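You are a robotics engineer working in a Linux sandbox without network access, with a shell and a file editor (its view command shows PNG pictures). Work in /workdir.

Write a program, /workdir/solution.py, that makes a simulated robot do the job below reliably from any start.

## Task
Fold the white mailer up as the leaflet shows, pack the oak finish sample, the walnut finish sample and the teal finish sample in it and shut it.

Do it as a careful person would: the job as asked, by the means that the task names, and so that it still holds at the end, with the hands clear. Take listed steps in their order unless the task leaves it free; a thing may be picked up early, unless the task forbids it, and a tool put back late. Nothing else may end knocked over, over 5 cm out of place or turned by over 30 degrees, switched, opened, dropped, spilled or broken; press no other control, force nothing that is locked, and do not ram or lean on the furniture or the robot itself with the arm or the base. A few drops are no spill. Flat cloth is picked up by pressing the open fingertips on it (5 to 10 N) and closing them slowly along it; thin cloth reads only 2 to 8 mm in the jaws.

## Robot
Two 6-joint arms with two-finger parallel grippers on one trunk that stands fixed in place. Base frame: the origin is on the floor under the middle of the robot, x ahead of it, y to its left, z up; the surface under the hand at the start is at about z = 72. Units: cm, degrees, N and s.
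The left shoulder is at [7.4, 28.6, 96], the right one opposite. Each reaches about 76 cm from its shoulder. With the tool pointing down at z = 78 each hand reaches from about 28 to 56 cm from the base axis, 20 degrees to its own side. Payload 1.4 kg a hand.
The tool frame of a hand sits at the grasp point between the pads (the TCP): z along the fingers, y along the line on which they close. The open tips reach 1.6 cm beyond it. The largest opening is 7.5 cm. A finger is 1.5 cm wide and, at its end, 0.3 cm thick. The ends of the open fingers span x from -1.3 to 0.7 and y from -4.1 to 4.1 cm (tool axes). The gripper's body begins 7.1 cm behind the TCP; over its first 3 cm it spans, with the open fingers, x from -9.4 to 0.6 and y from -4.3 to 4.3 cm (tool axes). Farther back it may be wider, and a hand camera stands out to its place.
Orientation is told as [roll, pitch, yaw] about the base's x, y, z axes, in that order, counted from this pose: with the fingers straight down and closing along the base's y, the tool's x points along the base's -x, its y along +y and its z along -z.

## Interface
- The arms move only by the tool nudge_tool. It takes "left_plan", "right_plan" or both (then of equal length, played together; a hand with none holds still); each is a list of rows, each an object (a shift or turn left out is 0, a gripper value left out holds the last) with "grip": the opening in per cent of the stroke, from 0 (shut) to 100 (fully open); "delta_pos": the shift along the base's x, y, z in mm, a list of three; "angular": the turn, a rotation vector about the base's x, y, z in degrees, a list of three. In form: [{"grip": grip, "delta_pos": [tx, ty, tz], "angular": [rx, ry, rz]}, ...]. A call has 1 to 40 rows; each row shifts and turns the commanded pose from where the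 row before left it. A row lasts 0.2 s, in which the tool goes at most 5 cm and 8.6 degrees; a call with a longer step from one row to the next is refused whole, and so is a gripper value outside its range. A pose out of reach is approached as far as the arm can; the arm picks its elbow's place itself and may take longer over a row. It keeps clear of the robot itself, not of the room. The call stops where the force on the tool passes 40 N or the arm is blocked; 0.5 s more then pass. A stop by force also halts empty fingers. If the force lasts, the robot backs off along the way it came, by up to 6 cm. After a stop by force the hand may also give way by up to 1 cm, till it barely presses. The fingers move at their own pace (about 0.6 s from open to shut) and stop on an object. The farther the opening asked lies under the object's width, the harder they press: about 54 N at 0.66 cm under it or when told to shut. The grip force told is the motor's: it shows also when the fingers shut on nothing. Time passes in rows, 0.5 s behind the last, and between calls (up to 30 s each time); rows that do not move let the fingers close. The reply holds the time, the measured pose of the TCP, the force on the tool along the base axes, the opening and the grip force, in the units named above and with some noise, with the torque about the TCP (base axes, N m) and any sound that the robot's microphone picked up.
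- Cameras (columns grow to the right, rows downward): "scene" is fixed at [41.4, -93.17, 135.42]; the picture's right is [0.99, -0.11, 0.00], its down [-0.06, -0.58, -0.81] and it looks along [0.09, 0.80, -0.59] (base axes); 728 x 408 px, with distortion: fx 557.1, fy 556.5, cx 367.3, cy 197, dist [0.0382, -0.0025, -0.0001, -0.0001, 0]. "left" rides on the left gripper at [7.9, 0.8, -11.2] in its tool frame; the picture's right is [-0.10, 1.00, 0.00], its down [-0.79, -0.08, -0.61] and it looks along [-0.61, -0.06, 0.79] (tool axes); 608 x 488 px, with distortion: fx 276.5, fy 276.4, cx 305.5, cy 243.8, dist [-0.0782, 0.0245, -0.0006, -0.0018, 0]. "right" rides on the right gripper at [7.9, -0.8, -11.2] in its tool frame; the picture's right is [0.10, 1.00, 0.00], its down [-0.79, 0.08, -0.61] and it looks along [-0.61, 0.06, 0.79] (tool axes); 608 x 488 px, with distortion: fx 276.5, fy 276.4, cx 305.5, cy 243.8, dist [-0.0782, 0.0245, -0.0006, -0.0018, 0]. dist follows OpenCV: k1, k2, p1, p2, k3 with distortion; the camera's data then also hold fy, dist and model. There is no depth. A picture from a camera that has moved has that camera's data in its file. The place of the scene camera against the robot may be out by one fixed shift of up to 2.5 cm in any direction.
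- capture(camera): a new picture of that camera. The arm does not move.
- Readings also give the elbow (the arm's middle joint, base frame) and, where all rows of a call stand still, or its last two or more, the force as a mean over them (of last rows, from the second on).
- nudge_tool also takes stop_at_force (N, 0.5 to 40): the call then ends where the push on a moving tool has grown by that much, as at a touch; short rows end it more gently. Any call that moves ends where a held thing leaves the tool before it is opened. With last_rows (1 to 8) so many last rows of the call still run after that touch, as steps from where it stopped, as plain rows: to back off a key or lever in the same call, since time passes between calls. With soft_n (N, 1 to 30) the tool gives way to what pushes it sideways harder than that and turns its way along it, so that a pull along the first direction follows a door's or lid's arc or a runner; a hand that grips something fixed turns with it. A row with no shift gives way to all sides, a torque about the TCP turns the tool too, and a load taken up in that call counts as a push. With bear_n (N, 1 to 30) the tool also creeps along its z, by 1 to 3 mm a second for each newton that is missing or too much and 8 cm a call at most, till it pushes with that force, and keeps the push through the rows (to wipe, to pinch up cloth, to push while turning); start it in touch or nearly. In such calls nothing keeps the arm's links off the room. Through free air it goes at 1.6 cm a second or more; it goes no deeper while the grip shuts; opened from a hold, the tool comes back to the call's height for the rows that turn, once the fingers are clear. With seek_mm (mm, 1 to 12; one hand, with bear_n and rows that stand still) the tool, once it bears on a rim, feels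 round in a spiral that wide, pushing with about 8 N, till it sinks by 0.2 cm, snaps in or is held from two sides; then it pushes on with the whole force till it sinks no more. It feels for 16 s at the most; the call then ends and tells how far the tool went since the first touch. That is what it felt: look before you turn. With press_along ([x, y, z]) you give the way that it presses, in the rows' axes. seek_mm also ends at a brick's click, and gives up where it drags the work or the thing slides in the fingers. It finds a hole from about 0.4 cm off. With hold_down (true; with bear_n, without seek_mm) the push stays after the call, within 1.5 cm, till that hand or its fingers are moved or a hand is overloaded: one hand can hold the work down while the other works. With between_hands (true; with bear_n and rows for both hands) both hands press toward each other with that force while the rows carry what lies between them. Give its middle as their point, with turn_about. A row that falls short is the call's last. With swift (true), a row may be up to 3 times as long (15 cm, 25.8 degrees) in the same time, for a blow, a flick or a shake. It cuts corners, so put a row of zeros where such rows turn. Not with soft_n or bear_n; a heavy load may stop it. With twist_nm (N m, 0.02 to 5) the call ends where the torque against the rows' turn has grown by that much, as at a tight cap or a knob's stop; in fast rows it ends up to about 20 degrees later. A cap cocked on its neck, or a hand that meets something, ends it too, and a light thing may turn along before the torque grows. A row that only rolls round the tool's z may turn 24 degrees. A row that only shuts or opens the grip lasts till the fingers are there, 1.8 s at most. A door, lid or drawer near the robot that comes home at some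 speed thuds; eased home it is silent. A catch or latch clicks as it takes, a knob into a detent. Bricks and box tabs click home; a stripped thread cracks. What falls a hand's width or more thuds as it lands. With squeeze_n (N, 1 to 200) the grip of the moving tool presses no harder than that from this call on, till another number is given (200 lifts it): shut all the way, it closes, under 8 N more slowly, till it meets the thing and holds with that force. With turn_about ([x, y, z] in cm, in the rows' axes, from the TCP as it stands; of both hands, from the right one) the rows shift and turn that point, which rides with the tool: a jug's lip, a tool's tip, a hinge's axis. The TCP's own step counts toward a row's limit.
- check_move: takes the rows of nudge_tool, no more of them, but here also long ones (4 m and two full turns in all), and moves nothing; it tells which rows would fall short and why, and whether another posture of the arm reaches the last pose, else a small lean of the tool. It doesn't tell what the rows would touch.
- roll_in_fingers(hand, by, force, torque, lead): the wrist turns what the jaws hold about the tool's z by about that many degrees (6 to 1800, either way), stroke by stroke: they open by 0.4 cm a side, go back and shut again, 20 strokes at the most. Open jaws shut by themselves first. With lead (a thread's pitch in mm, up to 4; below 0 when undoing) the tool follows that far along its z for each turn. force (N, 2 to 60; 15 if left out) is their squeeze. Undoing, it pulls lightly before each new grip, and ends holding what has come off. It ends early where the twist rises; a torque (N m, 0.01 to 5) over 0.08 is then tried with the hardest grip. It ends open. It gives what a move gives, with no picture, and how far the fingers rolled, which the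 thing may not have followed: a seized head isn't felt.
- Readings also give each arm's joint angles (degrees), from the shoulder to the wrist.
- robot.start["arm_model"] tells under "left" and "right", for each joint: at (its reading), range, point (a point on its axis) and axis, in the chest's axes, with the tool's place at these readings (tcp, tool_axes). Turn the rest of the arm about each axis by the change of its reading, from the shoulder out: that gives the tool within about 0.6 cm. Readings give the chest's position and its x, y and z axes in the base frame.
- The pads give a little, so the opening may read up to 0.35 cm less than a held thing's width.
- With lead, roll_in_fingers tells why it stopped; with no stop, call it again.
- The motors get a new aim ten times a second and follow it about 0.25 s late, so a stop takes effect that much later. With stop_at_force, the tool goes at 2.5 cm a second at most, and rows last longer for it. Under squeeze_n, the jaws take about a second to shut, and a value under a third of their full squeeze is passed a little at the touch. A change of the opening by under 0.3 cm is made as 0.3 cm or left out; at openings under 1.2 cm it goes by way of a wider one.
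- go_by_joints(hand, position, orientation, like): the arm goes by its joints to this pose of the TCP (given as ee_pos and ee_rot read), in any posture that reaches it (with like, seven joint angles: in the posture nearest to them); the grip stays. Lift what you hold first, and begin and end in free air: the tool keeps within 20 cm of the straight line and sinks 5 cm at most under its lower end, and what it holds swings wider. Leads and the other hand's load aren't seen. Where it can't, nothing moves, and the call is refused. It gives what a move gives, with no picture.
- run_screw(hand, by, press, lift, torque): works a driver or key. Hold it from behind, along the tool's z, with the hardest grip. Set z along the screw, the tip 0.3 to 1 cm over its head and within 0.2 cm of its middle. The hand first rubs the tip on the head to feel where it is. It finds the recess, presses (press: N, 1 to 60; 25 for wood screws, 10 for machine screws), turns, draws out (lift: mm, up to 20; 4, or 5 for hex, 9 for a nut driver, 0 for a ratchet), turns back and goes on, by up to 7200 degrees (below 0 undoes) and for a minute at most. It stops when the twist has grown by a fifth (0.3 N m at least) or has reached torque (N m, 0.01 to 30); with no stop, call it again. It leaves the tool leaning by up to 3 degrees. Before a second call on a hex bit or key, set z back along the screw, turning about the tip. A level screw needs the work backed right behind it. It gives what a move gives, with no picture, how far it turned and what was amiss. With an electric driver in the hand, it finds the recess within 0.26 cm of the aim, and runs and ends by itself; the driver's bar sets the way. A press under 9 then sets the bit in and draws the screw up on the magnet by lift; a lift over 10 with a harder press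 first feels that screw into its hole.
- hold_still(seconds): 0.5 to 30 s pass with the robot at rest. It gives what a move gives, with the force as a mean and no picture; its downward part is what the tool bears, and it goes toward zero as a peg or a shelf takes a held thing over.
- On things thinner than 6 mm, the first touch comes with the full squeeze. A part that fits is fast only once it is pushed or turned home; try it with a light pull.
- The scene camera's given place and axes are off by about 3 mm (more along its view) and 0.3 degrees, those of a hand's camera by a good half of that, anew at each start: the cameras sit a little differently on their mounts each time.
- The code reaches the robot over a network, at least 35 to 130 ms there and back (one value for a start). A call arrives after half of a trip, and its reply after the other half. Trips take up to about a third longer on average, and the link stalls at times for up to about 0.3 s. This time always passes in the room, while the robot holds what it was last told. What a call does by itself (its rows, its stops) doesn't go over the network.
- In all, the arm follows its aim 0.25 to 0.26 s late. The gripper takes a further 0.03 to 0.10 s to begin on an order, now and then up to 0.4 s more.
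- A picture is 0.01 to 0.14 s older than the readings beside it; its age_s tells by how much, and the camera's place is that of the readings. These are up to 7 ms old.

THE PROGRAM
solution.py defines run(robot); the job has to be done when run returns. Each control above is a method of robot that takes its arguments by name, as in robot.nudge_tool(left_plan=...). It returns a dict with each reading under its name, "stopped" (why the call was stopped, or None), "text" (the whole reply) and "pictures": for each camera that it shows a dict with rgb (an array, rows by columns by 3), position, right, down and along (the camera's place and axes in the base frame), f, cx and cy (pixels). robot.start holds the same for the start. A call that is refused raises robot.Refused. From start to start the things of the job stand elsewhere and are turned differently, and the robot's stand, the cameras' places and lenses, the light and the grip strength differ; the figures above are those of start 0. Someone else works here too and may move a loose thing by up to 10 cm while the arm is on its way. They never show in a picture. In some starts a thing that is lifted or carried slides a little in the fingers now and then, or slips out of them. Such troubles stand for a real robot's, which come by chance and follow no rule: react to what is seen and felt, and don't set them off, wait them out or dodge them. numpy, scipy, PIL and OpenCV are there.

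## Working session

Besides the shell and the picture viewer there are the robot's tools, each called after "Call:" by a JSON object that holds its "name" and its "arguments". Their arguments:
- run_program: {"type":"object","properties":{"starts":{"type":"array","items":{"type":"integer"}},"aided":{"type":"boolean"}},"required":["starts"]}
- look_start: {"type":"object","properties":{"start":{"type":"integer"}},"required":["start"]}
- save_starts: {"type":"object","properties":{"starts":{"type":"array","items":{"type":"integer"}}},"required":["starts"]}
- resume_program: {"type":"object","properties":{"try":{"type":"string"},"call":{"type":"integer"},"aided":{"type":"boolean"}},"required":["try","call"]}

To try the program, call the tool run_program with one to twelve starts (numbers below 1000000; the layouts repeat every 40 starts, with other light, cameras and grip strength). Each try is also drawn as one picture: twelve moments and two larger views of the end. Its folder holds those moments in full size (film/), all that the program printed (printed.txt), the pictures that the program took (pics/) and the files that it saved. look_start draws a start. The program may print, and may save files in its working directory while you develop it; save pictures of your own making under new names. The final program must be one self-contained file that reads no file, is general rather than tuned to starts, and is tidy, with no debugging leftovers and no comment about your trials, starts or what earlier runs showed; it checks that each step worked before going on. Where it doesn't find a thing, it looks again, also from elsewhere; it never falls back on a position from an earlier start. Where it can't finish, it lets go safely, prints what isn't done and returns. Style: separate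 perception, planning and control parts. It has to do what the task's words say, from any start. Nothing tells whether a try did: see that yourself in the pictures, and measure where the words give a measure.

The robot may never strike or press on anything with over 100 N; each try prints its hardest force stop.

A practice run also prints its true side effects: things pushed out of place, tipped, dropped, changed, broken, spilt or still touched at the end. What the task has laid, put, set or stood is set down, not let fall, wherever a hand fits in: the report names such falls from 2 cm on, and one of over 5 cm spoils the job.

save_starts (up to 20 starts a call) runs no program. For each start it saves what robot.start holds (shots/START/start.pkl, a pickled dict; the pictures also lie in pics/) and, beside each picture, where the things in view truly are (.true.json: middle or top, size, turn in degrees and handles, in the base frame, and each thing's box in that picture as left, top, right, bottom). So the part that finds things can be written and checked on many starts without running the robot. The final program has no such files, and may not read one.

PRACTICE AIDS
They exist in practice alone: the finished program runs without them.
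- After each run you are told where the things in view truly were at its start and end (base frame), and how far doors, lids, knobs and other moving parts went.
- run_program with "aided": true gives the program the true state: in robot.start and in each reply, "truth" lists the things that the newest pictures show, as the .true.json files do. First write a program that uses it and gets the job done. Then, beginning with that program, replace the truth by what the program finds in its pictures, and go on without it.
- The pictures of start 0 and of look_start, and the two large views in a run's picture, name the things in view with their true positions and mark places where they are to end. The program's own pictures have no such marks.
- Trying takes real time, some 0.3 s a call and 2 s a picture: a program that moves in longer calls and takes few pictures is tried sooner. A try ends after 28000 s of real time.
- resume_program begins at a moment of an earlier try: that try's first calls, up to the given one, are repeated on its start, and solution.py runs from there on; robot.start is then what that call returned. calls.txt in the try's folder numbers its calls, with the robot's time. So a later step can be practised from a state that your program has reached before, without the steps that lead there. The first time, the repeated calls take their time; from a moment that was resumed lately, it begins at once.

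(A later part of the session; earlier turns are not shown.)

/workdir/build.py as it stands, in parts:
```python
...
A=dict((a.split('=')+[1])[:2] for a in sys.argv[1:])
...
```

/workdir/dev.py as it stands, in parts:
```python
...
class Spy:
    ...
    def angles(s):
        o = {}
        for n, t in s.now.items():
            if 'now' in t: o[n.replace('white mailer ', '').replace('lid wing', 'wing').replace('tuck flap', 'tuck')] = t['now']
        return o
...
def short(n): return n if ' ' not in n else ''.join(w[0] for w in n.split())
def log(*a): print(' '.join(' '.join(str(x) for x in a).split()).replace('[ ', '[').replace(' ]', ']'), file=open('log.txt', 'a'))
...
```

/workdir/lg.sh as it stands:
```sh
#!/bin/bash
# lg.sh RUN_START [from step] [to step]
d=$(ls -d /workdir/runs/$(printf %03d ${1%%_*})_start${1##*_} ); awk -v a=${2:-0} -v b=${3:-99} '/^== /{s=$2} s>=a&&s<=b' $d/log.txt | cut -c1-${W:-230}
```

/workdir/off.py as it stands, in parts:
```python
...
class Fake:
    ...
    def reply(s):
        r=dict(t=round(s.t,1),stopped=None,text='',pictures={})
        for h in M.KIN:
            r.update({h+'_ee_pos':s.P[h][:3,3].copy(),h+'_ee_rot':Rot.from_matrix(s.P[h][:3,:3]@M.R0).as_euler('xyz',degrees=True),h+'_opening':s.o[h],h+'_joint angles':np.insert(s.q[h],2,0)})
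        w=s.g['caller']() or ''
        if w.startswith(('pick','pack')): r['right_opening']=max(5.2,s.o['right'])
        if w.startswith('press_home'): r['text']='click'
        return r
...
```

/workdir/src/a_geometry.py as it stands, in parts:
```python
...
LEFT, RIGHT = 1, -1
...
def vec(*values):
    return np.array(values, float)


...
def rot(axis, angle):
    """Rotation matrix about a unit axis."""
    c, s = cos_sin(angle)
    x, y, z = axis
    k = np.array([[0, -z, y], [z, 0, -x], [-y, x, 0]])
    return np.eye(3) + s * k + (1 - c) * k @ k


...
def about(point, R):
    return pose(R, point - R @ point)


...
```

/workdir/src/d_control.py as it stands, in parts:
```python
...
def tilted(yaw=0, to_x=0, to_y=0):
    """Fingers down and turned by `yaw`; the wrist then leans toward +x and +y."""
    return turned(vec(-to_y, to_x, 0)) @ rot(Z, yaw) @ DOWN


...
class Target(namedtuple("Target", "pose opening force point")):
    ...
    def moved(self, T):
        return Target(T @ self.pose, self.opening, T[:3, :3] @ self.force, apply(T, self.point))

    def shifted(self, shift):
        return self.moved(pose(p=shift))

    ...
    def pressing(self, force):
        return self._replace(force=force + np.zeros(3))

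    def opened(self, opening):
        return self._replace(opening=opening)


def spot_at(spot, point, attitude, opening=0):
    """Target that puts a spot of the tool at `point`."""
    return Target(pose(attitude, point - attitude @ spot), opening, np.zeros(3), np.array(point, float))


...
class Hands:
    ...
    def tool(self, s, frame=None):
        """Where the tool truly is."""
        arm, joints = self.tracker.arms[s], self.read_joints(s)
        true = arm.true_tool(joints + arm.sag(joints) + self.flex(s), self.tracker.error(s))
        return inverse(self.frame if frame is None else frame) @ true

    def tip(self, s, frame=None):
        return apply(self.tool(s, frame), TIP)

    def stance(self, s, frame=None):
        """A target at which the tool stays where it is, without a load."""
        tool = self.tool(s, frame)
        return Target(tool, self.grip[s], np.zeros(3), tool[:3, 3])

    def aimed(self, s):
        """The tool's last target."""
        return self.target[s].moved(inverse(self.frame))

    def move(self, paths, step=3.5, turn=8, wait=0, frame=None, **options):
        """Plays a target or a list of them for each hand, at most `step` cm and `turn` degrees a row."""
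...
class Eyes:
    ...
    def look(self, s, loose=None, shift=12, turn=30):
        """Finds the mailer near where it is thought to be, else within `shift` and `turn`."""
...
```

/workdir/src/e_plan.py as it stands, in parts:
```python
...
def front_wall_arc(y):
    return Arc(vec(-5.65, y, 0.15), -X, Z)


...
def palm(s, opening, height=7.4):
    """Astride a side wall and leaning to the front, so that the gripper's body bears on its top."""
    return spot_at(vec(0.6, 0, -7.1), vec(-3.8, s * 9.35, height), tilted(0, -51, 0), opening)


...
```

```bash
cd /workdir && ./lg.sh 76_21; echo; ./lg.sh 75_21 | tail -50; cat tmp/chain.txt | cut -c1-200 | head -150
```

```text
-- try 1.5 0 200
418#210 x_1:1562 L[4. 9.4 3.]e[0.6 0. 1.] o1.5 bw=91 lbe=90 lfe=90 liw=123 low=90 lwt=49 lw=-2 rbe=89 rfe=89 B[0.7 0. -3.1]
ff 0.9 [-1.7, 0.9, 3.6]
-- try 1.5 8 200
420#211 x_1:1562 L[4.1 9.4 3.1]e[0.8 0. 1.1] o1.5
ff 1.0 [-3.4, -0.4, 10.1]
-- try 1.5 16 200
422#212 x_1:1562 L[4.3 9.3 3.3]e[1. -0. 1.3] o1.5 liw=119 lwt=54
ff 0.6 [-2.1, -0.7, 15.7]
-- try 1.2 16 200
424#213 x_1:1562 L[4.3 9.5 3.3]e[1. 0.2 1.3] o1.1 lwt=58
ff 1.6 [-1.6, -0.2, 14.7]
-- try 1.2 24 200
426#214 x_1:1562 L[4.3 9.6 3.3]e[1. 0.2 1.3] o1.1 liw=114 lwt=65
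ff 0.7 [-1.0, -1.1, 18.1]
-- try 0 20 200
428#215 x_1:1562 L[4.3 9.6 3.2]e[0.9 0.2 1.2] o0.9
ff 58.4 [-1.3, 1.3, 16.0]
-- try 1.2 20 200
429#216 x_1:1562 L[4.4 9.5 3.2]e[1. 0.1 1.2] o1.2 liw=108 lwt=70
ff 1.1 [-1.1, 1.0, 17.1]
-- try 0 20 200
431#217 x_1:1562 L[4.3 9.5 3.2]e[1. 0.2 1.2] o0.9 liw=111
ff 59.0 [-2.8, 1.0, 16.8]
-- try 1.5 20 200
433#218 x_1:1562 L[4.4 9.3 3.3]e[1. -0. 1.3] o1.5 liw=103 lwt=71
ff 0.2 [-1.4, -1.3, 14.2]
-- try 0 20 3
435#219 x_1:1562 L[4.3 9.5 3.2]e[1. 0.1 1.2] o0.9 liw=111 lwt=69
ff 6.4 [-2.7, -0.7, 18.5]
END t 435 cpu 0 bw=91 fw=93 lbe=90 rbe=89 rfe=89 rw=1 lfe=90 liw=111 low=90 lwt=69 lw=-2

341.3 x_1:1557 R[2.9 -9.2 2.7] e[0.7 0.3 -0.1] o0.3 rbe=92 rfe=92 B[0.3 0.2 1.9]
ff 11.9 [-2.1, 0.5, 1.5]
344.9 x_1:1559 R[1.9 -9. 1.4] e[0.5 0.5 -0.4] o0.3 bw=92 B[0.3 0.2 1.9]
ff 8.9 [-0.1, -0.8, 5.6]
347.0 x_1:1560 R[1.9 -8.9 1.4] e[0.5 0.6 -0.4] o0.2 B[0.3 0.2 1.9]
ff 58.8 [-1.0, 0.6, 9.9]
348.6 let_go:1091 L[-5.2 5.1 3.6] o0.2 B[0.3 0.2 1.9]
350.1 let_go:1092 L[-5.3 5.1 3.6] o3.0 B[0.3 0.2 1.9]
351.3 let_go:1093 L[-4.9 6.2 9.3] o3.0 lid=-2 B[0.3 0.2 1.9]
354.2 x_1:1565 L[-6.8 11.9 18.8] o7.5 B[0.3 0.2 1.9]
LOOK 0 left share 0.96 score 153 [40. 11.2 2.2] bw 92/92 fw 92/92 lid 0/-2 lw 0/0 rbe 77/91 rfe 112/91
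357.3 fold_ear:1113 L[7.8 13.4 1.8] o0.0
358.6 fold_ear:1114 L[4. 13.4 0.9] e[-0.5 -0.1 -0.6] o0.0 lbe=34
359.6 fold_ear:1114 L[3.1 12.3 1.9] e[0.4 0. -0.2] o0.0 lbe=53
360.7 fold_ear:1114 L[1.7 11. 2.5] o0.0 lbe=75
361.8 fold_ear:1114 L[2.2 10.1 2.7] e[0.8 0.9 -0.4] o0.0 lbe=86
362.6 fold_ear:1114 L[1.7 8.1 3.1] e[0.5 -0. -0.] o0.0 lbe=110 B[-0. -0.3 0.1]
363.7 fold_ear:1114 L[2.4 6.4 3.4] e[0.2 0. 0.3] o0.0 lbe=134 B[-0. -0.3 0.1]
370.6 fold_ear:1116 L[0. 17.7 9.] o0.0 B[-0. -0.3 0.1]
374.6 fold_ear:1113 L[-7.3 13.4 3.2] e[0.4 -0.1 0.4] o0.0 B[-0. -0.3 0.1]
375.8 fold_ear:1114 L[-4.6 13.1 3.2] e[-0. -0.4 0.4] o0.0 lbe=92 lfe=22 B[-0. -0.3 0.1]
376.9 fold_ear:1114 L[-3.4 12.2 3.1] e[-0.7 -0.5 0.3] o0.0 lfe=46 B[-0. -0.3 0.1]
377.9 fold_ear:1114 L[-1.4 11.2 3.] o0.0 lfe=72 B[-0. -0.3 0.1]
379.0 fold_ear:1114 L[-1.3 9.2 3.] o0.0 lfe=100 B[-0. -0.3 0.1]
380.0 fold_ear:1114 L[-1.9 7.4 3.] o0.0 lfe=129 B[-0. -0.3 0.1]
380.9 fold_ear:1114 L[-2.6 6.3 3.] o0.0 lfe=148 B[-0. -0.3 0.1]
387.8 fold_ear:1116 L[-0.2 18. 8.9] o0.0 B[-0. -0.3 0.1]
390.4 fold_ears:1126 L[-6.8 12. 19.2] o7.5 B[-0. -0.3 0.1]
LOOK 1 left share 0.97 score 174 [39.9 10.9 2.] lfe 85/? lbe 92/? bw 92/92 lid -1/-2 lw 0/0
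393.0 roll_side_wa:1152 L[0.3 25.4 3.6] e[0.3 -0.1 0.6] o0.0
395.4 roll_side_wa:1153 R[1.4 -9.5 1.5] e[0.5 0.3 -0.3] o0.2 L[0.3 25.5 1.2] e[0.3 0. 0.4] o0.0 row=11 tilt11
396.7 roll_side_wa:1154 L[-0. 21. 0.8] o0.0 tilt11
399.1 roll_side_wa:1155 R[1.4 -9. 1.4] e[0.5 0.5 -0.4] o0.2 liw=7 low=11 lwt=8 row=1
401.6 roll_side_wa:1156 L[0.2 10.8 10.9] e[0.2 0.6 -0.] o0.0 lbe=89 lfe=89 low=82 lw=-4
402.6 roll_side_wa:1159 L[0.2 9.8 10.5] o3.0 liw=17 low=88 lwt=15 lw=-6
403.7 roll_side_wa:1159 L[0. 9.3 9.7] o5.0 liw=35 low=90 B[-0. 0. 1.4]
404.7 roll_side_wa:1159 L[0.1 8.9 8.5] o6.5 liw=63 B[-0. 0. 1.4]
405.7 roll_side_wa:1159 L[0. 8.8 7.] e[0. 0.3 0.3] o6.5 liw=89 lw=-3 B[-0. 0. 1.4]
406.8 roll_side_wa:1161 L[0.6 8.1 5.4] e[0.3 -0.2 0.4] o5.5 liw=105 B[-0. 0. 1.4]
407.8 roll_side_wa:1161 L[1. 8. 4.4] e[0.7 -0.6 0.8] o4.2 liw=116 B[-0. -0.1 1.4]
409.1 roll_side_wa:1161 L[1.1 8.8 3.5] e[0.8 -0.3 0.7] o2.6 liw=138 B[-0. -0.1 1.4]
410.4 roll_side_wa:1163 L[1.4 8.4 2.6] e[0.9 -0.3 0.9] o3.2 lwt=13 B[-0. -0.1 1.4]
412.7 roll_side_wa:1164 L[1.3 9.4 2.4] e[0.8 0. 0.7] o0.8 liw=124 lwt=55 B[-0. -0.1 1.4]
415.9 roll_side_wa:1165 L[2.3 9.3 2.5] e[-1.1 -0. -0.8] o1.5 lwt=48
418.3 press_home:1173 L[2.5 9.7 2.5] e[-0.8 0.3 0.1] o0.9 liw=121 lwt=59
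420.6 press_home:1173 L[2.7 9.6 2.7] e[-0.6 0.3 0.3] o0.9 B[0.3 -0. -0.3]
422.6 press_home:1173 L[2.6 9.7 2.5] e[-0.7 0.3 0.1] o0.9 liw=119 lwt=61 B[0.3 -0. -0.3]
424.6 press_home:1173 L[2.6 9.7 2.4] e[-0.7 0.4 0.] o0.9 B[0.3 -0. -0.3]
Traceback (most recent call last): File "solution.py", line 1532, in run if EXPERIMENT: EXPERIMENT(job, spy) ~~~~~~~~~~^^^^^^^^^^ File "solution.py", line 1569, in x_1 job.press_home(LEFT) ~~~~~~~~~~~~~~^^^^^^ File "solution.py", 
END t 425 cpu 1 bw=92 fw=93 lbe=89 rbe=92 rfe=92 rw=1 lid=-2 lfe=89 row=1 liw=119 low=90 lwt=61 lw=-3
35.8 park L tip[10.5 -0 7.7] d[0.2 0.2 -0.5] r[-3 -2 0] o0.0 R tip[-12.2 -4.8 7.3] d[-0.6 -0.5 -0.5] r[2 2 -1] o7.5 
37.0 hold0 L tip[10.6 -0 1.4] d[0.2 0.2 -0.5] r[-3 -2 0] o0.0 
39.9 hold L tip[10.5 -0.1 0.6] d[0.1 0.2 -0.2] r[-2 -2 0] o0.0 
41.1 over R tip[-10.5 -4.9 1.8] d[-0.6 -0.6 -0.5] r[2 2 -1] o7.5 
42.4 down R tip[-10.5 -4.9 0.5] d[-0.7 -0.6 -0.5] r[2 2 -1] o7.5 
44.2 push L tip[10.4 -0.1 0.7] d[0.1 0.2 -0.2] r[-3 -2 0] o0.0 R tip[-8.5 -5 0.7] d[-0.9 -0.5 -0.6] r[2 3 -1] o7.5 
47.0 rise R tip[-1.6 -5.2 12.1] d[-0.7 -0.7 -0.7] r[2 2 -1] o7.5 bw=2 
48.3 ease L tip[10.5 -0.1 0.6] d[0.1 0.2 -0.2] r[-2 -2 0] o0.0 R tip[-5.2 -4.9 12.5] d[-0.6 -0.6 -0.6] r[2 2 -1] o7.5 
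49.8 back R tip[-10.4 -5 5.9] d[-0.6 -0.6 -0.5] r[2 2 -1] o7.5 
50.8 over R tip[-10.5 -4.9 1.8] d[-0.7 -0.6 -0.5] r[2 2 -1] o7.5 
52.1 down R tip[-10.5 -4.9 0.5] d[-0.7 -0.6 -0.5] r[2 2 -1] o7.5 
53.9 push L tip[10.4 -0.1 0.7] d[0.1 0.2 -0.2] r[-3 -2 0] o0.0 R tip[-8.4 -5.1 0.7] d[-0.9 -0.5 -0.6] r[2 3 -1] o7.5 
56.9 rise R tip[-3.8 -5 11.9] d[-0.8 -0.5 -0.7] r[2 3 -1] o7.5 bw=39 fw=6 
58.1 ease L tip[10.5 -0.1 0.7] d[0.1 0.2 -0.2] r[-2 -2 0] o0.0 R tip[-5.3 -5 12.8] d[-0.6 -0.6 -0.6] r[2 2 -1] o7.5 bw=8 fw=1 
61.4 out R tip[-11.1 -4.3 0.8] d[-0.4 -0.6 -0.7] r[3 2 -1] o0.0 
64.2 up R tip[1.1 -4.3 10.2] d[-0.6 -0.7 -1.2] r[3 3 -1] o0.0 bw=67 
65.3 sw R tip[4.3 -4.3 11 ] d[-0.6 -0.7 -1.3] r[3 3 -1] o0.0 bw=84 
66.3 sw R tip[7.4 -4.3 11 ] d[-0.6 -0.8 -1.3] r[2 3 -1] o0.0 bw=100 
67.3 sw R tip[10 -4.3 10.3] d[-0.6 -0.9 -1.2] r[2 2 -1] o0.0 bw=113 
68.2 sw R tip[10.9 -4.3 7.8] d[-0.6 -0.8 -1.3] r[2 2 -1] o0.0 bw=124 
69.0 sw R tip[11.5 -4.4 6.7] d[-0.7 -0.9 -1.3] r[2 3 -1] o0.0 bw=131 
78.3 dn R tip[-0.3 -4.2 10.7] d[-0.5 -0.7 -1.1] r[3 2 -1] o0.0 bw=78 
81.1 rel L tip[6 -0.2 12.9] d[0.1 0.1 -0.3] r[-3 -2 0] o0.0 bw=74 
85.9 rock L tip[0.1 -0.5 1.4] d[-0.1 -0.3 0 ] r[-4 -1 0] o0.0 R tip[-11.1 -4.1 0.7] d[-0.4 -0.6 -0.7] r[3 2 -1] o0.0 bw=63 
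88.8 hold L tip[0.2 -0.6 0.6] d[-0.2 -0.5 0.3] r[-4 -1 0] o0.0 fw=11 
90.3 sw R tip[-11.6 -3.6 1.6] d[-0.7 -0.4 -0.9] r[3 2 -1] o0.0 fw=22 
91.4 sw R tip[-10.9 -3.7 2.9] d[-0.8 -0.3 -0.9] r[3 2 -1] o0.0 fw=35 
92.4 sw R tip[-8.4 -3.6 5.1] d[-0.8 -0.4 -0.9] r[3 2 -1] o0.0 fw=66 
93.5 sw R tip[-7.3 -3.8 3.6] d[-0.8 -0.5 -0.8] r[3 2 -1] o0.0 fw=70 
94.3 sw R tip[-7.1 -3.8 3.6] d[-0.8 -0.4 -0.8] r[3 2 -1] o0.0 fw=72 
95.1 sw R tip[-6.8 -3.7 3 ] d[-0.8 -0.4 -0.9] r[3 2 -1] o0.0 fw=74 
96.0 sw R tip[-6.5 -3.7 3.1] d[-0.9 -0.4 -0.9] r[3 3 -1] o0.0 fw=81 
96.8 sw R tip[-5.5 -3.7 3.2] d[-0.9 -0.5 -0.9] r[3 3 -1] o0.0 fw=97 
97.8 sw R tip[-4.4 -3.7 2.8] d[-0.8 -0.6 -0.9] r[3 2 -1] o0.0 fw=118 
98.8 sw R tip[-3.4 -3.8 2.3] d[-0.7 -0.6 -0.9] r[3 2 -1] o0.0 fw=136 lfe=-2 rfe=-2 
99.7 sw R tip[-3.3 -3.8 2.2] d[-0.7 -0.6 -0.8] r[3 2 -1] o0.0 lfe=-4 rfe=-4 
118.8 rel R tip[-7.4 -0.6 0.5] d[-0.5 -0.8 -0.9] r[3 2 -1] o0.0 fw=82 lfe=-1 rfe=-1 
121.2 rel L tip[3.4 -0.3 11.7] d[-0.1 -0.3 -0 ] r[-3 -1 0] o0.0 
124.0 over L tip[13.5 -0.2 7.3] d[0.3 0.2 -0.6] r[-3 -2 0] o0.0 
125.7 sw L tip[8.3 -0.2 7.1] d[0.2 0.1 -0.4] r[-3 -2 0] o0.0 bw=72 
126.7 sw L tip[6.1 -0.3 7 ] d[0.1 -0.1 -0.2] r[-3 -2 0] o0.0 bw=90 
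127.8 sw L tip[4.1 -0.3 6.6] d[0 -0.2 -0.1] r[-3 -1 0] o0.0 bw=106 
128.8 sw L tip[2.4 -0.2 5.9] d[-0.1 -0.3 0 ] r[-3 -1 0] o0.0 bw=123 
129.8 sw L tip[1.2 -0.1 5 ] d[-0.1 -0.3 0.1] r[-3 -1 0] o0.0 bw=135 
130.9 sw L tip[1 -0.1 4.9] d[-0.1 -0.3 0.1] r[-3 -1 0] o0.0 bw=137 lbe=-2 rbe=-2 
131.7 sw 
132.5 sw L tip[1 -0.1 4.7] d[-0.1 -0.3 0.1] r[-3 -1 0] o0.0 bw=139 lbe=-5 rbe=-5 
133.4 sw lbe=-7 rbe=-7 
134.2 sw 
157.7 rel L tip[14.4 -0.4 7.7] d[0.3 0 -0.4] r[-3 -2 0] o0.0 bw=82 lbe=-1 
159.7 rel R tip[-12.8 -3 11.7] d[-0.5 -0.4 -0.5] r[2 2 -1] o0.0 rbe=-1 
162.3 away R tip[-41.4 2.4 20.1] d[0.1 -0.2 -0 ] r[2 0 -1] o0.0 
166.1 away L tip[-7.9 7.8 17.9] d[-0.9 -0 0.5] r[-4 1 1] o0.0 
168.1 g0 L tip[-7 5.1 4 ] d[-0.8 -0.1 0.5] r[-4 1 1] o5.0 R tip[-41.4 2.4 20.1] d[0.1 -0.2 -0.1] r[2 0 -1] o0.0 
171.8 g1 bw=80 
178.0 carry L tip[-5.7 5.3 4.3] d[0.4 -0.2 0.6] r[0 -4 1] o0.3 bw=75 fw=84 
179.2 hold L tip[-5.6 5.4 4 ] d[0.5 -0.3 0.6] r[0 -4 1] o0.3 fw=87 
182.6 e0 R tip[9.1 -13.9 1.8] d[0.6 -0.4 -0.2] r[-1 4 -1] o0.0 
183.9 rbe R tip[5.5 -13.8 1.2] d[0.6 -0.4 -0.3] r[-1 3 -1] o0.0 rbe=19 
184.9 rbe R tip[4 -13.1 1.6] d[0.6 -0.4 -0.4] r[-1 3 -1] o0.0 rbe=40 
186.0 rbe R tip[3 -11.7 2 ] d[0.6 -0.4 -0.7] r[-1 4 -1] o0.0 rbe=64 
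187.0 rbe R tip[2.8 -10.1 2.4] d[0.6 -0.5 -0.9] r[-1 3 -1] o0.0 rbe=86 
188.0 rbe R tip[3 -8.6 2.4] d[0.7 -0.5 -1.1] r[-1 3 -1] o0.0 rbe=109 
189.1 rbe R tip[4 -7.3 2.7] d[0.7 -0.6 -1.2] r[-1 3 -1] o0.0 bw=70 rbe=131 
189.9 rbe R tip[4.4 -7.2 2.9] d[0.7 -0.6 -1.2] r[-1 3 -1] o0.0 bw=66 rbe=135 
196.0 e1 R tip[3.5 -12.5 3.2] d[0.6 -0.4 -0.7] r[0 4 -1] o0.0 rbe=78 
197.2 e2 R tip[0.3 -18.3 6.1] d[0.6 -0.3 -0.6] r[0 3 -1] o0.0 
201.5 e0 R tip[-7.9 -14.3 1.9] d[0.3 -0.9 -0.8] r[-1 3 -1] o0.0 
202.8 rfe R tip[-4.6 -14 2.3] d[0.2 -0.9 -0.8] r[-1 3 -1] o0.0 rfe=24 
203.8 rfe R tip[-3.6 -13.1 2.3] d[0.2 -0.9 -0.8] r[-1 3 -1] o0.0 rfe=46 
204.9 rfe R tip[-2.1 -12.1 2.2] d[0.2 -0.9 -0.8] r[-1 3 -1] o0.0 rfe=67 
205.9 rfe R tip[-1.7 -10.2 2.3] d[0.2 -0.9 -0.8] r[-2 3 -1] o0.0 rfe=90 
206.9 rfe R tip[-2.1 -8.5 2.2] d[0.2 -1 -0.8] r[-2 3 -1] o0.0 rfe=114 
208.0 rfe R tip[-2.7 -7.2 2.2] d[0.3 -1 -0.8] r[-2 3 -1] o0.0 rfe=134 
214.0 e1 R tip[-3.1 -13 1.8] d[0.2 -0.8 -0.7] r[-1 3 -1] o0.0 rfe=77 
215.2 e2 R tip[-1.2 -18.8 8.6] d[0 -0.6 -0.7] r[-1 3 -1] o0.0 
219.5 rb0 R tip[13.2 -12.7 7.8] d[0.4 -0.4 -0.6] r[0 4 -1] o0.0 
222.1 rb1 R tip[5.4 -12.5 10.2] d[0.4 -0.4 -0.6] r[-1 3 -1] o0.0 bw=92 fw=89 rlw=6 
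225.6 s0 R tip[-0.4 -26.2 2.9] d[0.4 -0.1 -0 ] r[0 3 -1] o0.0 bw=82 fw=87 
227.8 tilt L tip[-5.3 6 4.7] d[0.3 -0 0.5] r[0 -4 1] o0.3 R tip[-0.5 -26.2 1.1] d[0.4 -0.1 -0 ] r[0 3 -1] o0.0 low=2 lwt=2 
229.2 under R tip[-0.4 -21.6 0.8] d[0.4 -0.3 -0.2] r[0 3 -1] o0.0 
231.3 hold L tip[-5.7 5.4 4 ] d[0.5 -0.3 0.6] r[0 -4 1] o0.3 low=1 riw=4 row=8 rwt=5 
232.9 up R tip[-0.5 -18.5 7.4] d[0.4 -0.4 -0.4] r[0 3 -1] o0.0 riw=11 rlw=2 row=32 rwt=12 
234.3 up R tip[-0.8 -11.8 9.3] d[0.2 -0.7 -0.8] r[-1 3 -1] o0.0 bw=77 rbe=86 rfe=88 riw=4 row=76 rwt=5 
236.0 roll R tip[-0.8 -10.6 9.3] d[0.2 -0.8 -0.9] r[-1 3 -1] o3.0 rbe=90 rfe=90 riw=7 row=90 rwt=9 
237.0 roll R tip[-0.7 -10.5 8.6] d[0.3 -0.9 -0.8] r[-1 2 -1] o5.0 riw=13 rwt=28 
238.2 roll R tip[-0.7 -10.1 7.6] d[0.4 -0.9 -0.6] r[-1 2 -1] o6.5 rbe=95 rwt=61 
239.3 roll R tip[-0.6 -9.9 6.1] d[0.4 -0.9 -0.6] r[-1 2 -1] o6.5 riw=50 rwt=65 
240.6 vee R tip[-0.3 -9.2 4.7] d[0.5 -0.9 -0.5] r[-1 2 -1] o5.5 rbe=90 riw=73 row=88 rwt=62 
241.6 vee R tip[0 -8.8 3.5] d[0.5 -0.9 -0.6] r[-1 2 -1] o4.2 riw=86 rwt=59 
243.1 vee L tip[-5.8 5.3 4 ] d[0.3 -0.2 0.5] r[0 -4 1] o0.3 R tip[0.1 -8.9 3.3] d[0.4 -1 -0.7] r[-1 2 -1] o2.5 riw=103 rwt=54 
245.6 pinch riw=114 rwt=52 
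248.3 lean L tip[-5.2 5.5 4.1] d[0.4 -0.2 0.4] r[0 -4 0] o0.3 R tip[2.2 -8.8 1.5] d[0.6 -1 -0.9] r[-1 2 -1] o3.0 bw=79 fw=91 riw=111 rwt=50 
249.9 hold R tip[2.2 -9.1 1.4] d[0.6 -0.9 -0.8] r[-1 2 -1] o1.9 riw=115 rwt=54 
252.0 hold riw=121 row=90 
253.6 open L tip[-5.9 5.4 3.7] d[0.3 -0.1 0.3] r[0 -4 0] o3.0 bw=81 rwt=58 
259.4 off L tip[10.8 18.2 9.6] d[-0 0.3 -0 ] r[2 -3 0] o0.0 rwt=60 
260.9 in L tip[10.6 11.6 9.4] d[-0 0.2 0.1] r[1 -3 0] o0.0 riw=120 
263.1 hold L tip[7.1 11.3 11.2] d[0 0.3 0.1] r[1 -3 0] o0.0 llw=17 l=8 
264.3 hold L tip[6.9 11.3 11.2] d[0.1 0.3 0.1] r[1 -3 0] o0.0 
265.6 hold L tip[6.9 11.2 11 ] d[0.2 0.3 0.1] r[1 -4 0] o0.0 
268.3 hold R tip[2.2 -9.5 1.4] d[0.8 -0.8 -0.6] r[-1 1 -1] o0.9 
270.9 hold R tip[1.9 -9.5 0.7] d[1.2 -0.6 -0.2] r[0 1 -1] o0.9 bw=90 llw=10 l=4 riw=114 rwt=66 
274.7 hold R tip[2.2 -9.5 1.6] d[0.7 -0.8 -0.6] r[-1 1 -1] o0.9 llw=8 
276.4 hold R tip[2.1 -9.5 2.1] d[0.8 -0.8 -0.7] r[-1 2 -1] o0.9 llw=6 l=2 riw=113 rwt=67 
279.2 hold R tip[2 -9.3 1.9] d[1 -0.6 -0.4] r[0 1 -1] o0.9 
280.6 hold bw=91 fw=90 llw=8 riw=94 rwt=86 
282.3 hold 
284.5 rb2 L tip[4 20.6 10.6] d[-0.1 0.5 -0.3] r[2 -3 0] o0.0 llw=6 
287.1 hold R tip[3 -9.2 2.1] d[1 -0.7 -0.6] r[0 1 -1] o0.9 riw=92 rwt=88 
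288.9 e0 L tip[7.4 14.3 0.7] d[-0.1 0.3 -0.4] r[1 -3 0] o0.0 
290.2 lbe L tip[4.4 14.1 0.9] d[-0 0.3 -0.3] r[1 -3 0] o0.0 lbe=29 
291.2 lbe L tip[2.8 13.1 1.9] d[-0 0.3 -0.1] r[1 -3 0] o0.0 lbe=50 
292.3 lbe L tip[2.1 11.6 3.3] d[0 0.3 0.3] r[1 -3 0] o0.0 lbe=70 
293.3 lbe L tip[1.7 9.9 4.3] d[-0 0.3 0.6] r[1 -3 1] o0.0 lbe=92 
294.4 lbe L tip[2.2 8.4 4.7] d[-0.1 0.2 0.9] r[0 -3 1] o0.0 lbe=113 
295.4 lbe L tip[3.2 7.2 4.9] d[-0.1 0.2 1.1] r[0 -3 1] o0.0 lbe=137 
301.4 e1 L tip[2.2 12.9 4.1] d[-0.1 0.3 0.4] r[1 -3 1] o0.0 lbe=78 
302.7 e2 L tip[-1.3 18.6 6.9] d[-0.1 0.5 0 ] r[2 -3 0] o0.0 
306.7 e0 L tip[-8.4 13.6 3.9] d[0.3 0.3 0.6] r[1 -3 1] o0.0 
307.9 lfe L tip[-5 13.6 3.8] d[0.2 0.3 0.6] r[1 -3 1] o0.0 lfe=16 
309.0 lfe L tip[-3.8 12.9 3.6] d[0.2 0.3 0.6] r[1 -3 1] o0.0 lfe=38 
310.1 lfe L tip[-2.7 11.8 3.5] d[0.2 0.2 0.6] r[1 -3 1] o0.0 lfe=64 
311.2 lfe L tip[-2.2 10.1 3.6] d[0.2 0.2 0.6] r[0 -3 1] o0.0 lfe=94 
312.2 lfe L tip[-2.5 8.3 3.6] d[0.2 0.1 0.7] r[0 -3 1] o0.0 lfe=127 
313.3 lfe L tip[-2.7 6.8 3.7] d[0.3 0 0.8] r[0 -3 1] o0.0 lfe=146 
314.1 lfe L tip[-2.7 6.8 3.7] d[0.3 0 0.8] r[0 -4 1] o0.0 
315.0 lfe L tip[-2.8 6.7 3.7] d[0.4 0 0.8] r[0 -4 1] o0.0 
315.8 lfe L tip[-2.7 6.7 3.7] d[0.4 0 0.8] r[0 -4 1] o0.0 
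316.6 lfe 
323.0 e1 L tip[-3.2 12.5 3.5] d[0.3 0.2 0.6] r[1 -3 1] o0.0 lfe=87 
324.2 e2 L tip[-1 18.4 10.2] d[0.2 0.5 0.4] r[1 -3 1] o0.0 
327.7 pk0 L tip[1.6 13.8 12.5] d[0 0.4 0.6] r[1 -3 1] o0.0 
329.1 pk1 L tip[5.4 14.3 12.9] d[-0.1 0.3 0.6] r[1 -3 1] o0.0 llw=-1 l=-2 
330.4 pk2 L tip[1.6 13.7 12.6] d[0 0.4 0.6] r[1 -3 1] o0.0 llw=3 
332.4 s0 L tip[-1.8 26.8 3 ] d[-0 0.7 -0.4] r[2 -3 0] o0.0 
335.1 tilt L tip[-1.5 26.9 0.9] d[0 0.7 -0.4] r[2 -3 0] o0.0 R tip[3.2 -9.8 2.1] d[0.7 -0.8 -1 ] r[-1 2 -1] o0.9 
336.3 under L tip[-1.4 21.7 0.8] d[0.1 0.6 -0.3] r[2 -3 0] o0.0 
339.1 hold R tip[3 -9 2.1] d[1 -0.6 -0.6] r[0 1 -1] o0.9 liw=6 low=10 lwt=7 
340.7 up L tip[-1.9 18.4 7.8] d[0 0.5 -0.1] r[2 -3 0] o0.0 bw=88 liw=10 low=34 lwt=11 
342.3 up L tip[-1.6 11 11.6] d[0.1 0.2 0.8] r[0 -3 1] o0.0 lfe=89 liw=6 low=81 lwt=7 
343.1 roll L tip[-1.5 9.9 11.2] d[0 0.1 1 ] r[0 -3 1] o3.0 liw=10 low=90 lwt=12 
344.1 roll L tip[-1.4 9.2 10.4] d[0.1 -0 1 ] r[0 -4 1] o5.0 lbe=90 liw=14 lwt=31 
345.2 roll L tip[-1.4 8.5 9.1] d[0.2 -0.2 1 ] r[-1 -4 1] o6.5 lwt=54 
346.2 roll L tip[-1.5 8.4 7.3] d[0.2 -0.3 1 ] r[-1 -4 1] o6.5 liw=12 low=87 lwt=82 
347.3 vee L tip[-1.4 8.3 5.7] d[0.2 -0.3 1 ] r[-1 -4 1] o5.5 liw=33 low=85 lwt=84 
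348.3 vee L tip[-1 8.4 4.5] d[0.2 -0.3 1 ] r[-1 -4 1] o4.3 low=89 lwt=98 
349.3 vee L tip[-0.7 9.1 3.8] d[0.2 -0.2 1.1] r[-1 -4 1] o2.6 liw=58 
351.1 low L tip[-0.2 8.7 2.3] d[0.2 -0.2 1.1] r[-1 -4 1] o3.2 
352.9 pinch L tip[-0.3 9.7 2.3] d[0.2 -0.2 1.1] r[-1 -4 1] o0.9 fw=88 liw=106 lwt=74 
```

```bash
cd /workdir
cat > x1.py <<'E'
def x_1(job, spy):
    H = job.hands; s = LEFT
    def ff(): log('   ff', H.reply['left_finger_force'], H.reply['left_force'], {short(k): v for k, v in spy.angles().items() if k in ('front wall', 'back wall', 'left wall top', 'left inner wall')})
    here = H.stance(RIGHT)
    H.move({RIGHT: here}, step=1, wait=5); ff()
    H.move({RIGHT: here.opened(2)}, step=1, wait=8); ff()
    if 'click' in H.heard: return
    for o, F, sq in ((0, 26, 3), (0, 3, 3), (0, 22, 3), (1.2, 22, 200), (1.2, 4, 200), (1.2, 22, 200), (0, 22, 3)):
        log('-- try', o, F, sq)
        H.move({s: palm(s, o, 7).pressing(-F * Z)}, step=0.7, turn=3, wait=3, squeeze_n=sq); ff()
        if 'click' in H.heard: break
EXPERIMENT = x_1
E
python build.py resume=76_21:c219 x=x1
```

```text
resume 076_start21 call 219
```

Call:
{"name": "resume_program", "arguments": {"try": "076_start21", "call": 219, "aided": true}}

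```text
start 21: the program ran to its end; ended at 459 s after 9 calls; force stops 0; side effects: sample mailer is still touched; sample mailer left side is still touched; sample mailer left inner is still touched; sample mailer left roll is still touched; picture: runs/077_start21/film.png
truly, at the start (base frame, cm): white mailer middle [40.7, 5.3, 72.1], turned -67.0 degrees; oak finish sample middle [36.9, -24.5, 74.2], turned -94.0 degrees; white mailer inside top [41.0, 5.5, 72.3], turned -67.0 degrees; walnut finish sample middle [45.8, -25.0, 74.2], turned -94.0 degrees; teal finish sample middle [54.8, -25.6, 74.2], turned -94.0 degrees; white mailer front wall middle [32.5, 1.8, 72.1], turned to 0.0 degrees (shut 90.0, open 0.0); white mailer left front ear middle [27.9, 12.9, 72.1], turned to -0.0 degrees (shut 90.0, open 0.0); sample board middle [45.8, -25.0, 72.7], turned -94.0 degrees; white mailer right front ear middle [37.3, -9.2, 72.1], turned to -0.0 degrees (shut 90.0, open 0.0); white mailer left outer wall middle [35.5, 17.3, 72.1], turned to -0.0 degrees (shut 90.0, open 0.0); white mailer right inner wall middle [48.6, -13.3, 72.1], turned to 0.0 degrees (shut 90.0, open 0.0); white mailer left wall top middle [34.1, 20.6, 72.1], turned to 0.0 degrees (shut 90.0, open 0.0); white mailer right wall top middle [47.2, -10.0, 72.1], turned to 0.0 degrees (shut 90.0, open 0.0); white mailer right outer wall middle [45.8, -6.7, 72.1], turned to -0.0 degrees (shut 90.0, open 0.0); white mailer left inner wall middle [32.7, 23.9, 72.1], turned to 0.0 degrees (shut 90.0, open 0.0); white mailer back wall middle [48.9, 8.8, 72.1], turned to -0.0 degrees (shut 90.0, open 0.0)
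truly, at the end (base frame, cm): white mailer middle [40.7, 10.9, 72.1], turned -90.0 degrees; walnut finish sample middle [45.8, -25.0, 74.2], turned -94.0 degrees; teal finish sample middle [54.8, -25.6, 74.2], turned -94.0 degrees; white mailer left inner wall middle [40.7, 20.1, 75.6], turned to 107.2 degrees (shut 90.0, open 0.0); white mailer left outer wall middle [40.7, 20.7, 75.4], turned to 90.1 degrees (shut 90.0, open 0.0); white mailer left back ear middle [44.1, 20.4, 75.5], turned to 89.7 degrees (shut 90.0, open 0.0); white mailer left wall top middle [40.7, 20.4, 78.8], turned to 72.9 degrees (shut 90.0, open 0.0); white mailer right front ear middle [37.0, 1.3, 75.6], turned to 87.7 degrees (shut 90.0, open 0.0); white mailer right outer wall middle [40.6, -2.2, 72.1], turned to -0.0 degrees (shut 90.0, open 0.0); white mailer right back ear middle [44.1, 0.9, 75.5], turned to 77.8 degrees (shut 90.0, open 0.0); white mailer left front ear middle [37.2, 20.4, 75.6], turned to 89.7 degrees (shut 90.0, open 0.0); white mailer right wall top middle [40.5, -5.8, 72.2], turned to 0.0 degrees (shut 90.0, open 0.0); white mailer left lid wing middle [47.6, 22.0, 84.1], turned to -1.5 degrees (shut 90.0, open 0.0); white mailer right inner wall middle [40.5, -9.3, 72.2], turned to -0.0 degrees (shut 90.0, open 0.0); white mailer back wall middle [46.6, 10.9, 75.4], turned to 85.1 degrees (shut 90.0, open 0.0); white mailer front wall middle [34.6, 11.0, 75.3], turned to 82.7 degrees (shut 90.0, open 0.0)
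truly, parts that move: white mailer front wall turns from 90 (shut) to 0 (open) degrees: 0 at the start, 0 to 91.3 on the way, 82.7 at the end; white mailer left front ear turns from 90 (shut) to 0 (open) degrees: -0 at the start, -0 to 90 on the way, 89.7 at the end; white mailer right front ear turns from 90 (shut) to 0 (open) degrees: -0 at the start, -0 to 91.4 on the way, 87.7 at the end; white mailer left outer wall turns from 90 (shut) to 0 (open) degrees: -0 at the start, -0 to 90.4 on the way, 90.1 at the end; white mailer right inner wall turns from 90 (shut) to 0 (open) degrees: 0 at the start, 0 to 0 on the way, -0 at the end; white mailer left wall top turns from 90 (shut) to 0 (open) degrees: 0 at the start, 0 to 72.9 on the way, 72.9 at the end; white mailer right wall top turns from 90 (shut) to 0 (open) degrees: 0 at the start, 0 to 0 on the way, 0 at the end; white mailer right outer wall turns from 90 (shut) to 0 (open) degrees: -0 at the start, -0 to 0.7 on the way, -0 at the end
```

```bash
cd /workdir && ./lg.sh 77_21
```

```text
437#220 x_1:1557 R[1.1 -9.4 1.2] o0.2 liw=111 lwt=69 lid=-2 B[0.7 0. -3.1]
ff 6.9 [-1.5, 0.4, 17.5] {'liw': 110.9, 'lwt': 69.1, 'bw': 91.3, 'fw': 91.3}
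440#221 x_1:1558 R[0.6 -9.8 0.3]e[-0.4 -0.4 -0.9] o2.0 rbe=78
ff 5.5 [-2.6, -0.2, 18.9] {'liw': 111.0, 'lwt': 69.0, 'bw': 91.3, 'fw': 91.3}
-- try 0 26 3
442#222 x_1:1562 L[4.1 9.6 3.1]e[0.8 0.3 1.1] o1.0
ff 6.6 [0.2, 0.9, 19.9] {'liw': 111.0, 'lwt': 69.0, 'bw': 91.3, 'fw': 91.3}
-- try 0 3 3
446#223 x_1:1562 L[4.1 9.5 3.]e[0.8 0.1 1.] o1.0
ff 6.2 [-2.4, 0.6, 2.5] {'liw': 112.3, 'lwt': 67.7, 'bw': 91.3, 'fw': 91.3}
-- try 0 22 3
449#224 x_1:1562 L[4.3 9.6 3.2]e[1. 0.2 1.2] o0.9 lwt=68
ff 5.3 [-0.8, -1.7, 17.9] {'liw': 112.3, 'lwt': 67.6, 'bw': 91.3, 'fw': 91.3}
-- try 1.2 22 200
451#225 x_1:1562 L[4.3 9.5 3.2]e[1. 0.2 1.2] o1.1 bw=87 fw=83 liw=108
ff 14.3 [-0.6, 0.6, 20.6] {'liw': 108.0, 'lwt': 68.9, 'bw': 87.3, 'fw': 83.0}
-- try 1.2 4 200
454#226 x_1:1562 L[4.1 9.4 2.9]e[0.7 0.1 0.9] o1.3 bw=86
ff 0.8 [-0.9, -0.8, 3.4] {'liw': 108.4, 'lwt': 67.8, 'bw': 85.7, 'fw': 82.3}
-- try 1.2 22 200
458#227 x_1:1562 L[4.3 9.5 3.1]e[1. 0.2 1.2] o1.0 lwt=73
ff 2.0 [1.5, -0.5, 15.5] {'liw': 107.5, 'lwt': 72.6, 'bw': 85.1, 'fw': 82.6}
-- try 0 22 3
459#228 x_1:1562 L[4.3 9.4 3.1]e[0.9 0.1 1.1] o0.9
ff 26.2 [0.7, 1.2, 14.8] {'liw': 107.2, 'lwt': 72.9, 'bw': 85.1, 'fw': 82.7}
END t 459 cpu 0 bw=86 fw=83 lbe=90 rbe=78 rfe=89 rw=1 lfe=90 liw=108 low=90 lwt=73 lw=-2 lid=-2
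```

```bash
cd /workdir && sed -n 150,175p tmp/chain.txt | cut -c1-160; ls runs/077_start21 runs/077_start21/film; python -c "
from PIL import Image
import glob
for f in sorted(glob.glob('runs/077_start21/film/*'))[-3:]: print(f, Image.open(f).size)"
```

```text
352.9 pinch L tip[-0.3 9.7 2.3] d[0.2 -0.2 1.1] r[-1 -4 1] o0.9 fw=88 liw=106 lwt=74 
355.5 palm L tip[1.7 9.6 4.7] d[-0.1 -0.1 1.4] r[-1 -4 1] o1.5 liw=101 lwt=78 
358.0 hold L tip[2 9.8 4.2] d[0.1 -0.2 1.6] r[-1 -4 1] o1.1 lwt=80 
359.8 hold L tip[1.8 9.7 4.1] d[-0.1 -0.2 1.5] r[-1 -4 1] o1.1 
362.8 hold L tip[1.8 9.8 2.9] d[0.3 -0.3 1.7] r[-1 -4 1] o0.9 liw=98 lwt=82 
365.2 hold L tip[1.5 9.8 2.6] d[-0.1 -0.1 1.3] r[-1 -3 1] o0.9 
366.5 un0 L tip[1.5 9.7 2.6] d[-0 -0.2 1.4] r[-1 -4 1] o0.9 
367.9 un1 
369.7 un2 L tip[-1.5 12.7 11.5] d[-0.1 -0.1 1.3] r[-1 -4 1] o3.0 
373.2 w0 L tip[7.5 12.7 11.8] d[-0.3 0.2 -0.1] r[1 -3 0] o0.0 fw=89 
374.7 llw L tip[4.6 12.8 12.2] d[-0.2 0.3 0 ] r[2 -3 0] o0.0 bw=91 llw=19 l=6 
375.8 llw L tip[3.6 12.2 12.4] d[-0.2 0.3 0.2] r[1 -3 0] o0.0 llw=33 l=8 
376.8 llw L tip[2.2 11.1 12.5] d[-0.2 0.3 0.3] r[1 -3 0] o0.0 llw=60 l=6 
377.8 llw L tip[1.4 9.3 12.7] d[-0.3 0.2 0.5] r[1 -3 1] o0.0 llw=87 l=2 
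378.9 llw L tip[1.5 7.7 13 ] d[-0.3 0.2 0.9] r[0 -3 1] o0.0 llw=109 l=-0 
380.0 llw L tip[2.3 6.3 13.7] d[-0.4 0.2 1.3] r[0 -3 1] o0.0 llw=127 l=-2 
381.2 llw L tip[3.7 5.5 14.3] d[-0.5 0.2 1.5] r[-1 -3 1] o0.0 bw=90 llw=145 l=-4 
382.0 llw L tip[4 5.1 14.4] d[-0.5 0.2 1.6] r[-1 -3 1] o0.0 llw=150 
392.9 w1 L tip[2.2 11.6 12.5] d[-0.3 0.3 0.4] r[1 -3 0] o0.0 llw=89 l=-2 
395.0 look L tip[-3.2 21.5 13.7] d[-0.2 0.6 -0.1] r[2 -3 0] o0.0 
397.6 un0 R tip[2.9 -9.5 2.1] d[0.6 -1 -1 ] r[-1 2 -1] o0.9 
399.1 un1 
400.9 un2 R tip[-0.5 -12.2 10.5] d[0.6 -0.9 -1 ] r[-1 2 -1] o3.0 
402.7 away R tip[-2 -18.7 11.3] d[0.2 -0.8 -0.7] r[-1 2 -1] o7.0 
405.5 p0 R tip[-8 -35.9 4.8] d[0.2 -0 -0.2] r[1 3 -1] o7.3 
406.9 p1 R tip[-7.9 -35.9 1.9] d[0.2 -0 -0.2] r[1 3 -1] o7.3 
runs/077_start21:
calls.txt
ck.pkl
film
film.png
log.txt
pics.pkl
printed.txt
solution.py

runs/077_start21/film:
00_413s.png
01_413s.png
02_435s.png
03_435s.png
04_435s.png
05_435s.png
06_459s.png
07_459s.png
08_459s.png
09_459s.png
10_459s.png
11_459s.png
runs/077_start21/film/09_459s.png (640, 400)
runs/077_start21/film/10_459s.png (640, 400)
runs/077_start21/film/11_459s.png (640, 400)
```

View /workdir/runs/077_start21/film.png

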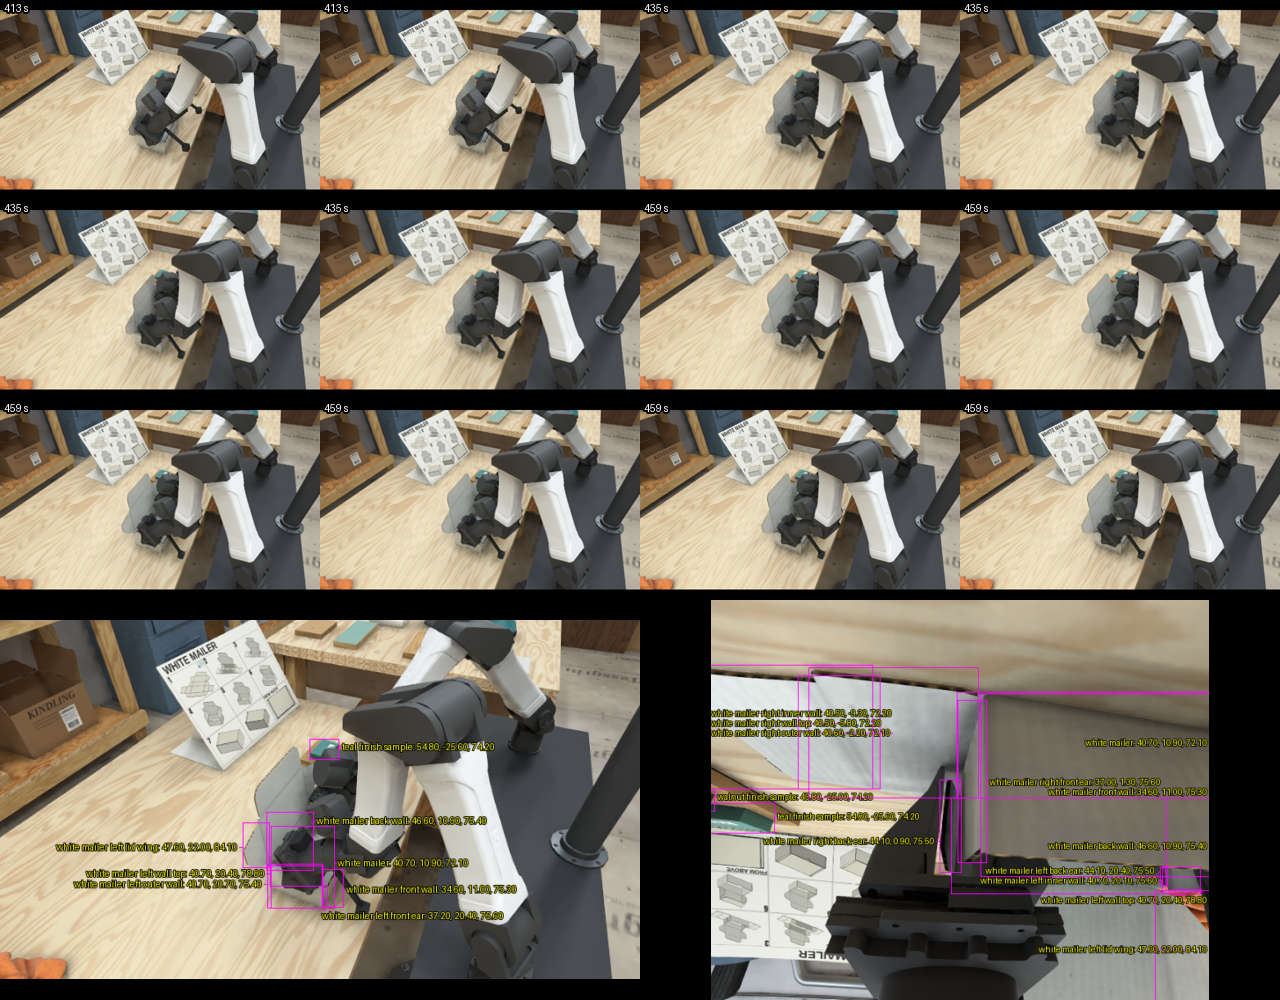

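```bash
cd /workdir
cat > x1.py <<'E'
def x_1(job, spy):
    H = job.hands; s = RIGHT
    def ff(t): A = spy.angles(); log('   ', t, 'ff', H.reply['right_finger_force'], 'bw', A.get('back wall'), 'fw', A.get('front wall'), 'lean %.0f' % np.degrees(np.arccos(-H.tool(s)[2, 2])))
    H.move({LEFT: H.aimed(LEFT).moved(about(front_wall_arc(5).centre, rot(Y, -4)))}, step=1, turn=3, wait=1); ff('front')
    def grip(lean, x, h, o=0): return spot_at(vec(0.65, 0, 1.6), vec(x, -9.49, 0.3 + h), tilted(0, -lean, 0), o)
    H.move({s: [grip(56, -1, 10, 5), grip(56, 1.4, 2, 5)]})
    for lean, x, h, q, pivot, F in ((56, 1.4, 0.7, 4, 0, 10), (56, 1.4, 0.7, 4, 10, 6), (45, 1.2, 0.7, 4, 0, 10), (45, 1.2, 0.7, 4, 10, 6), (56, 1.4, 1.1, 4, 0, 12), (56, 1.4, 1.1, 7, 14, 6), (63, 1.8, 0.7, 4, 0, 10), (63, 1.8, 0.7, 7, 10, 6)):
        log('-- try', lean, x, h, q, pivot, F)
        H.move({s: [grip(lean, x, 1, 3.5), grip(lean, x, 0, 3.5).pressing(-3 * Z)]}, step=0.7, turn=3, wait=1, squeeze_n=200); z0 = H.tip(s)[2]
        t = grip(lean, x, h + 0.3, 1.3)
        H.move({s: t}, step=0.5, wait=1)
        for _ in range(2):
            d = z0 + h - H.tip(s)[2]
            if d > 0.12: t = t.shifted(d * Z); H.move({s: t}, step=0.5, wait=1)
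        ff('up %.2f' % (H.tip(s)[2] - z0))
        H.move({s: t.opened(0)}, wait=4, squeeze_n=q); ff('shut')
        t = grip(lean - pivot, x, 0)
        H.move({s: t.pressing(-F * Z)}, step=0.5, turn=3, wait=2); ff('down %.2f' % (H.tip(s)[2] - z0))
        H.move({s: t.pressing(-12 * Z)}, step=0.5, turn=3, wait=3, squeeze_n=200); ff('firm %.2f' % (H.tip(s)[2] - z0))
        job.eyes.look(LEFT, {'back wall': 6, 'front wall': 3, 'lid': 2, 'right back ear': 5, 'right front ear': 5})
        H.move({s: [t, t.opened(3.5)]}, step=1, wait=2); ff('open')
EXPERIMENT = x_1
E
python build.py resume=72_21:7 x=x1
```

```text
resume 072_start21 call 135
```

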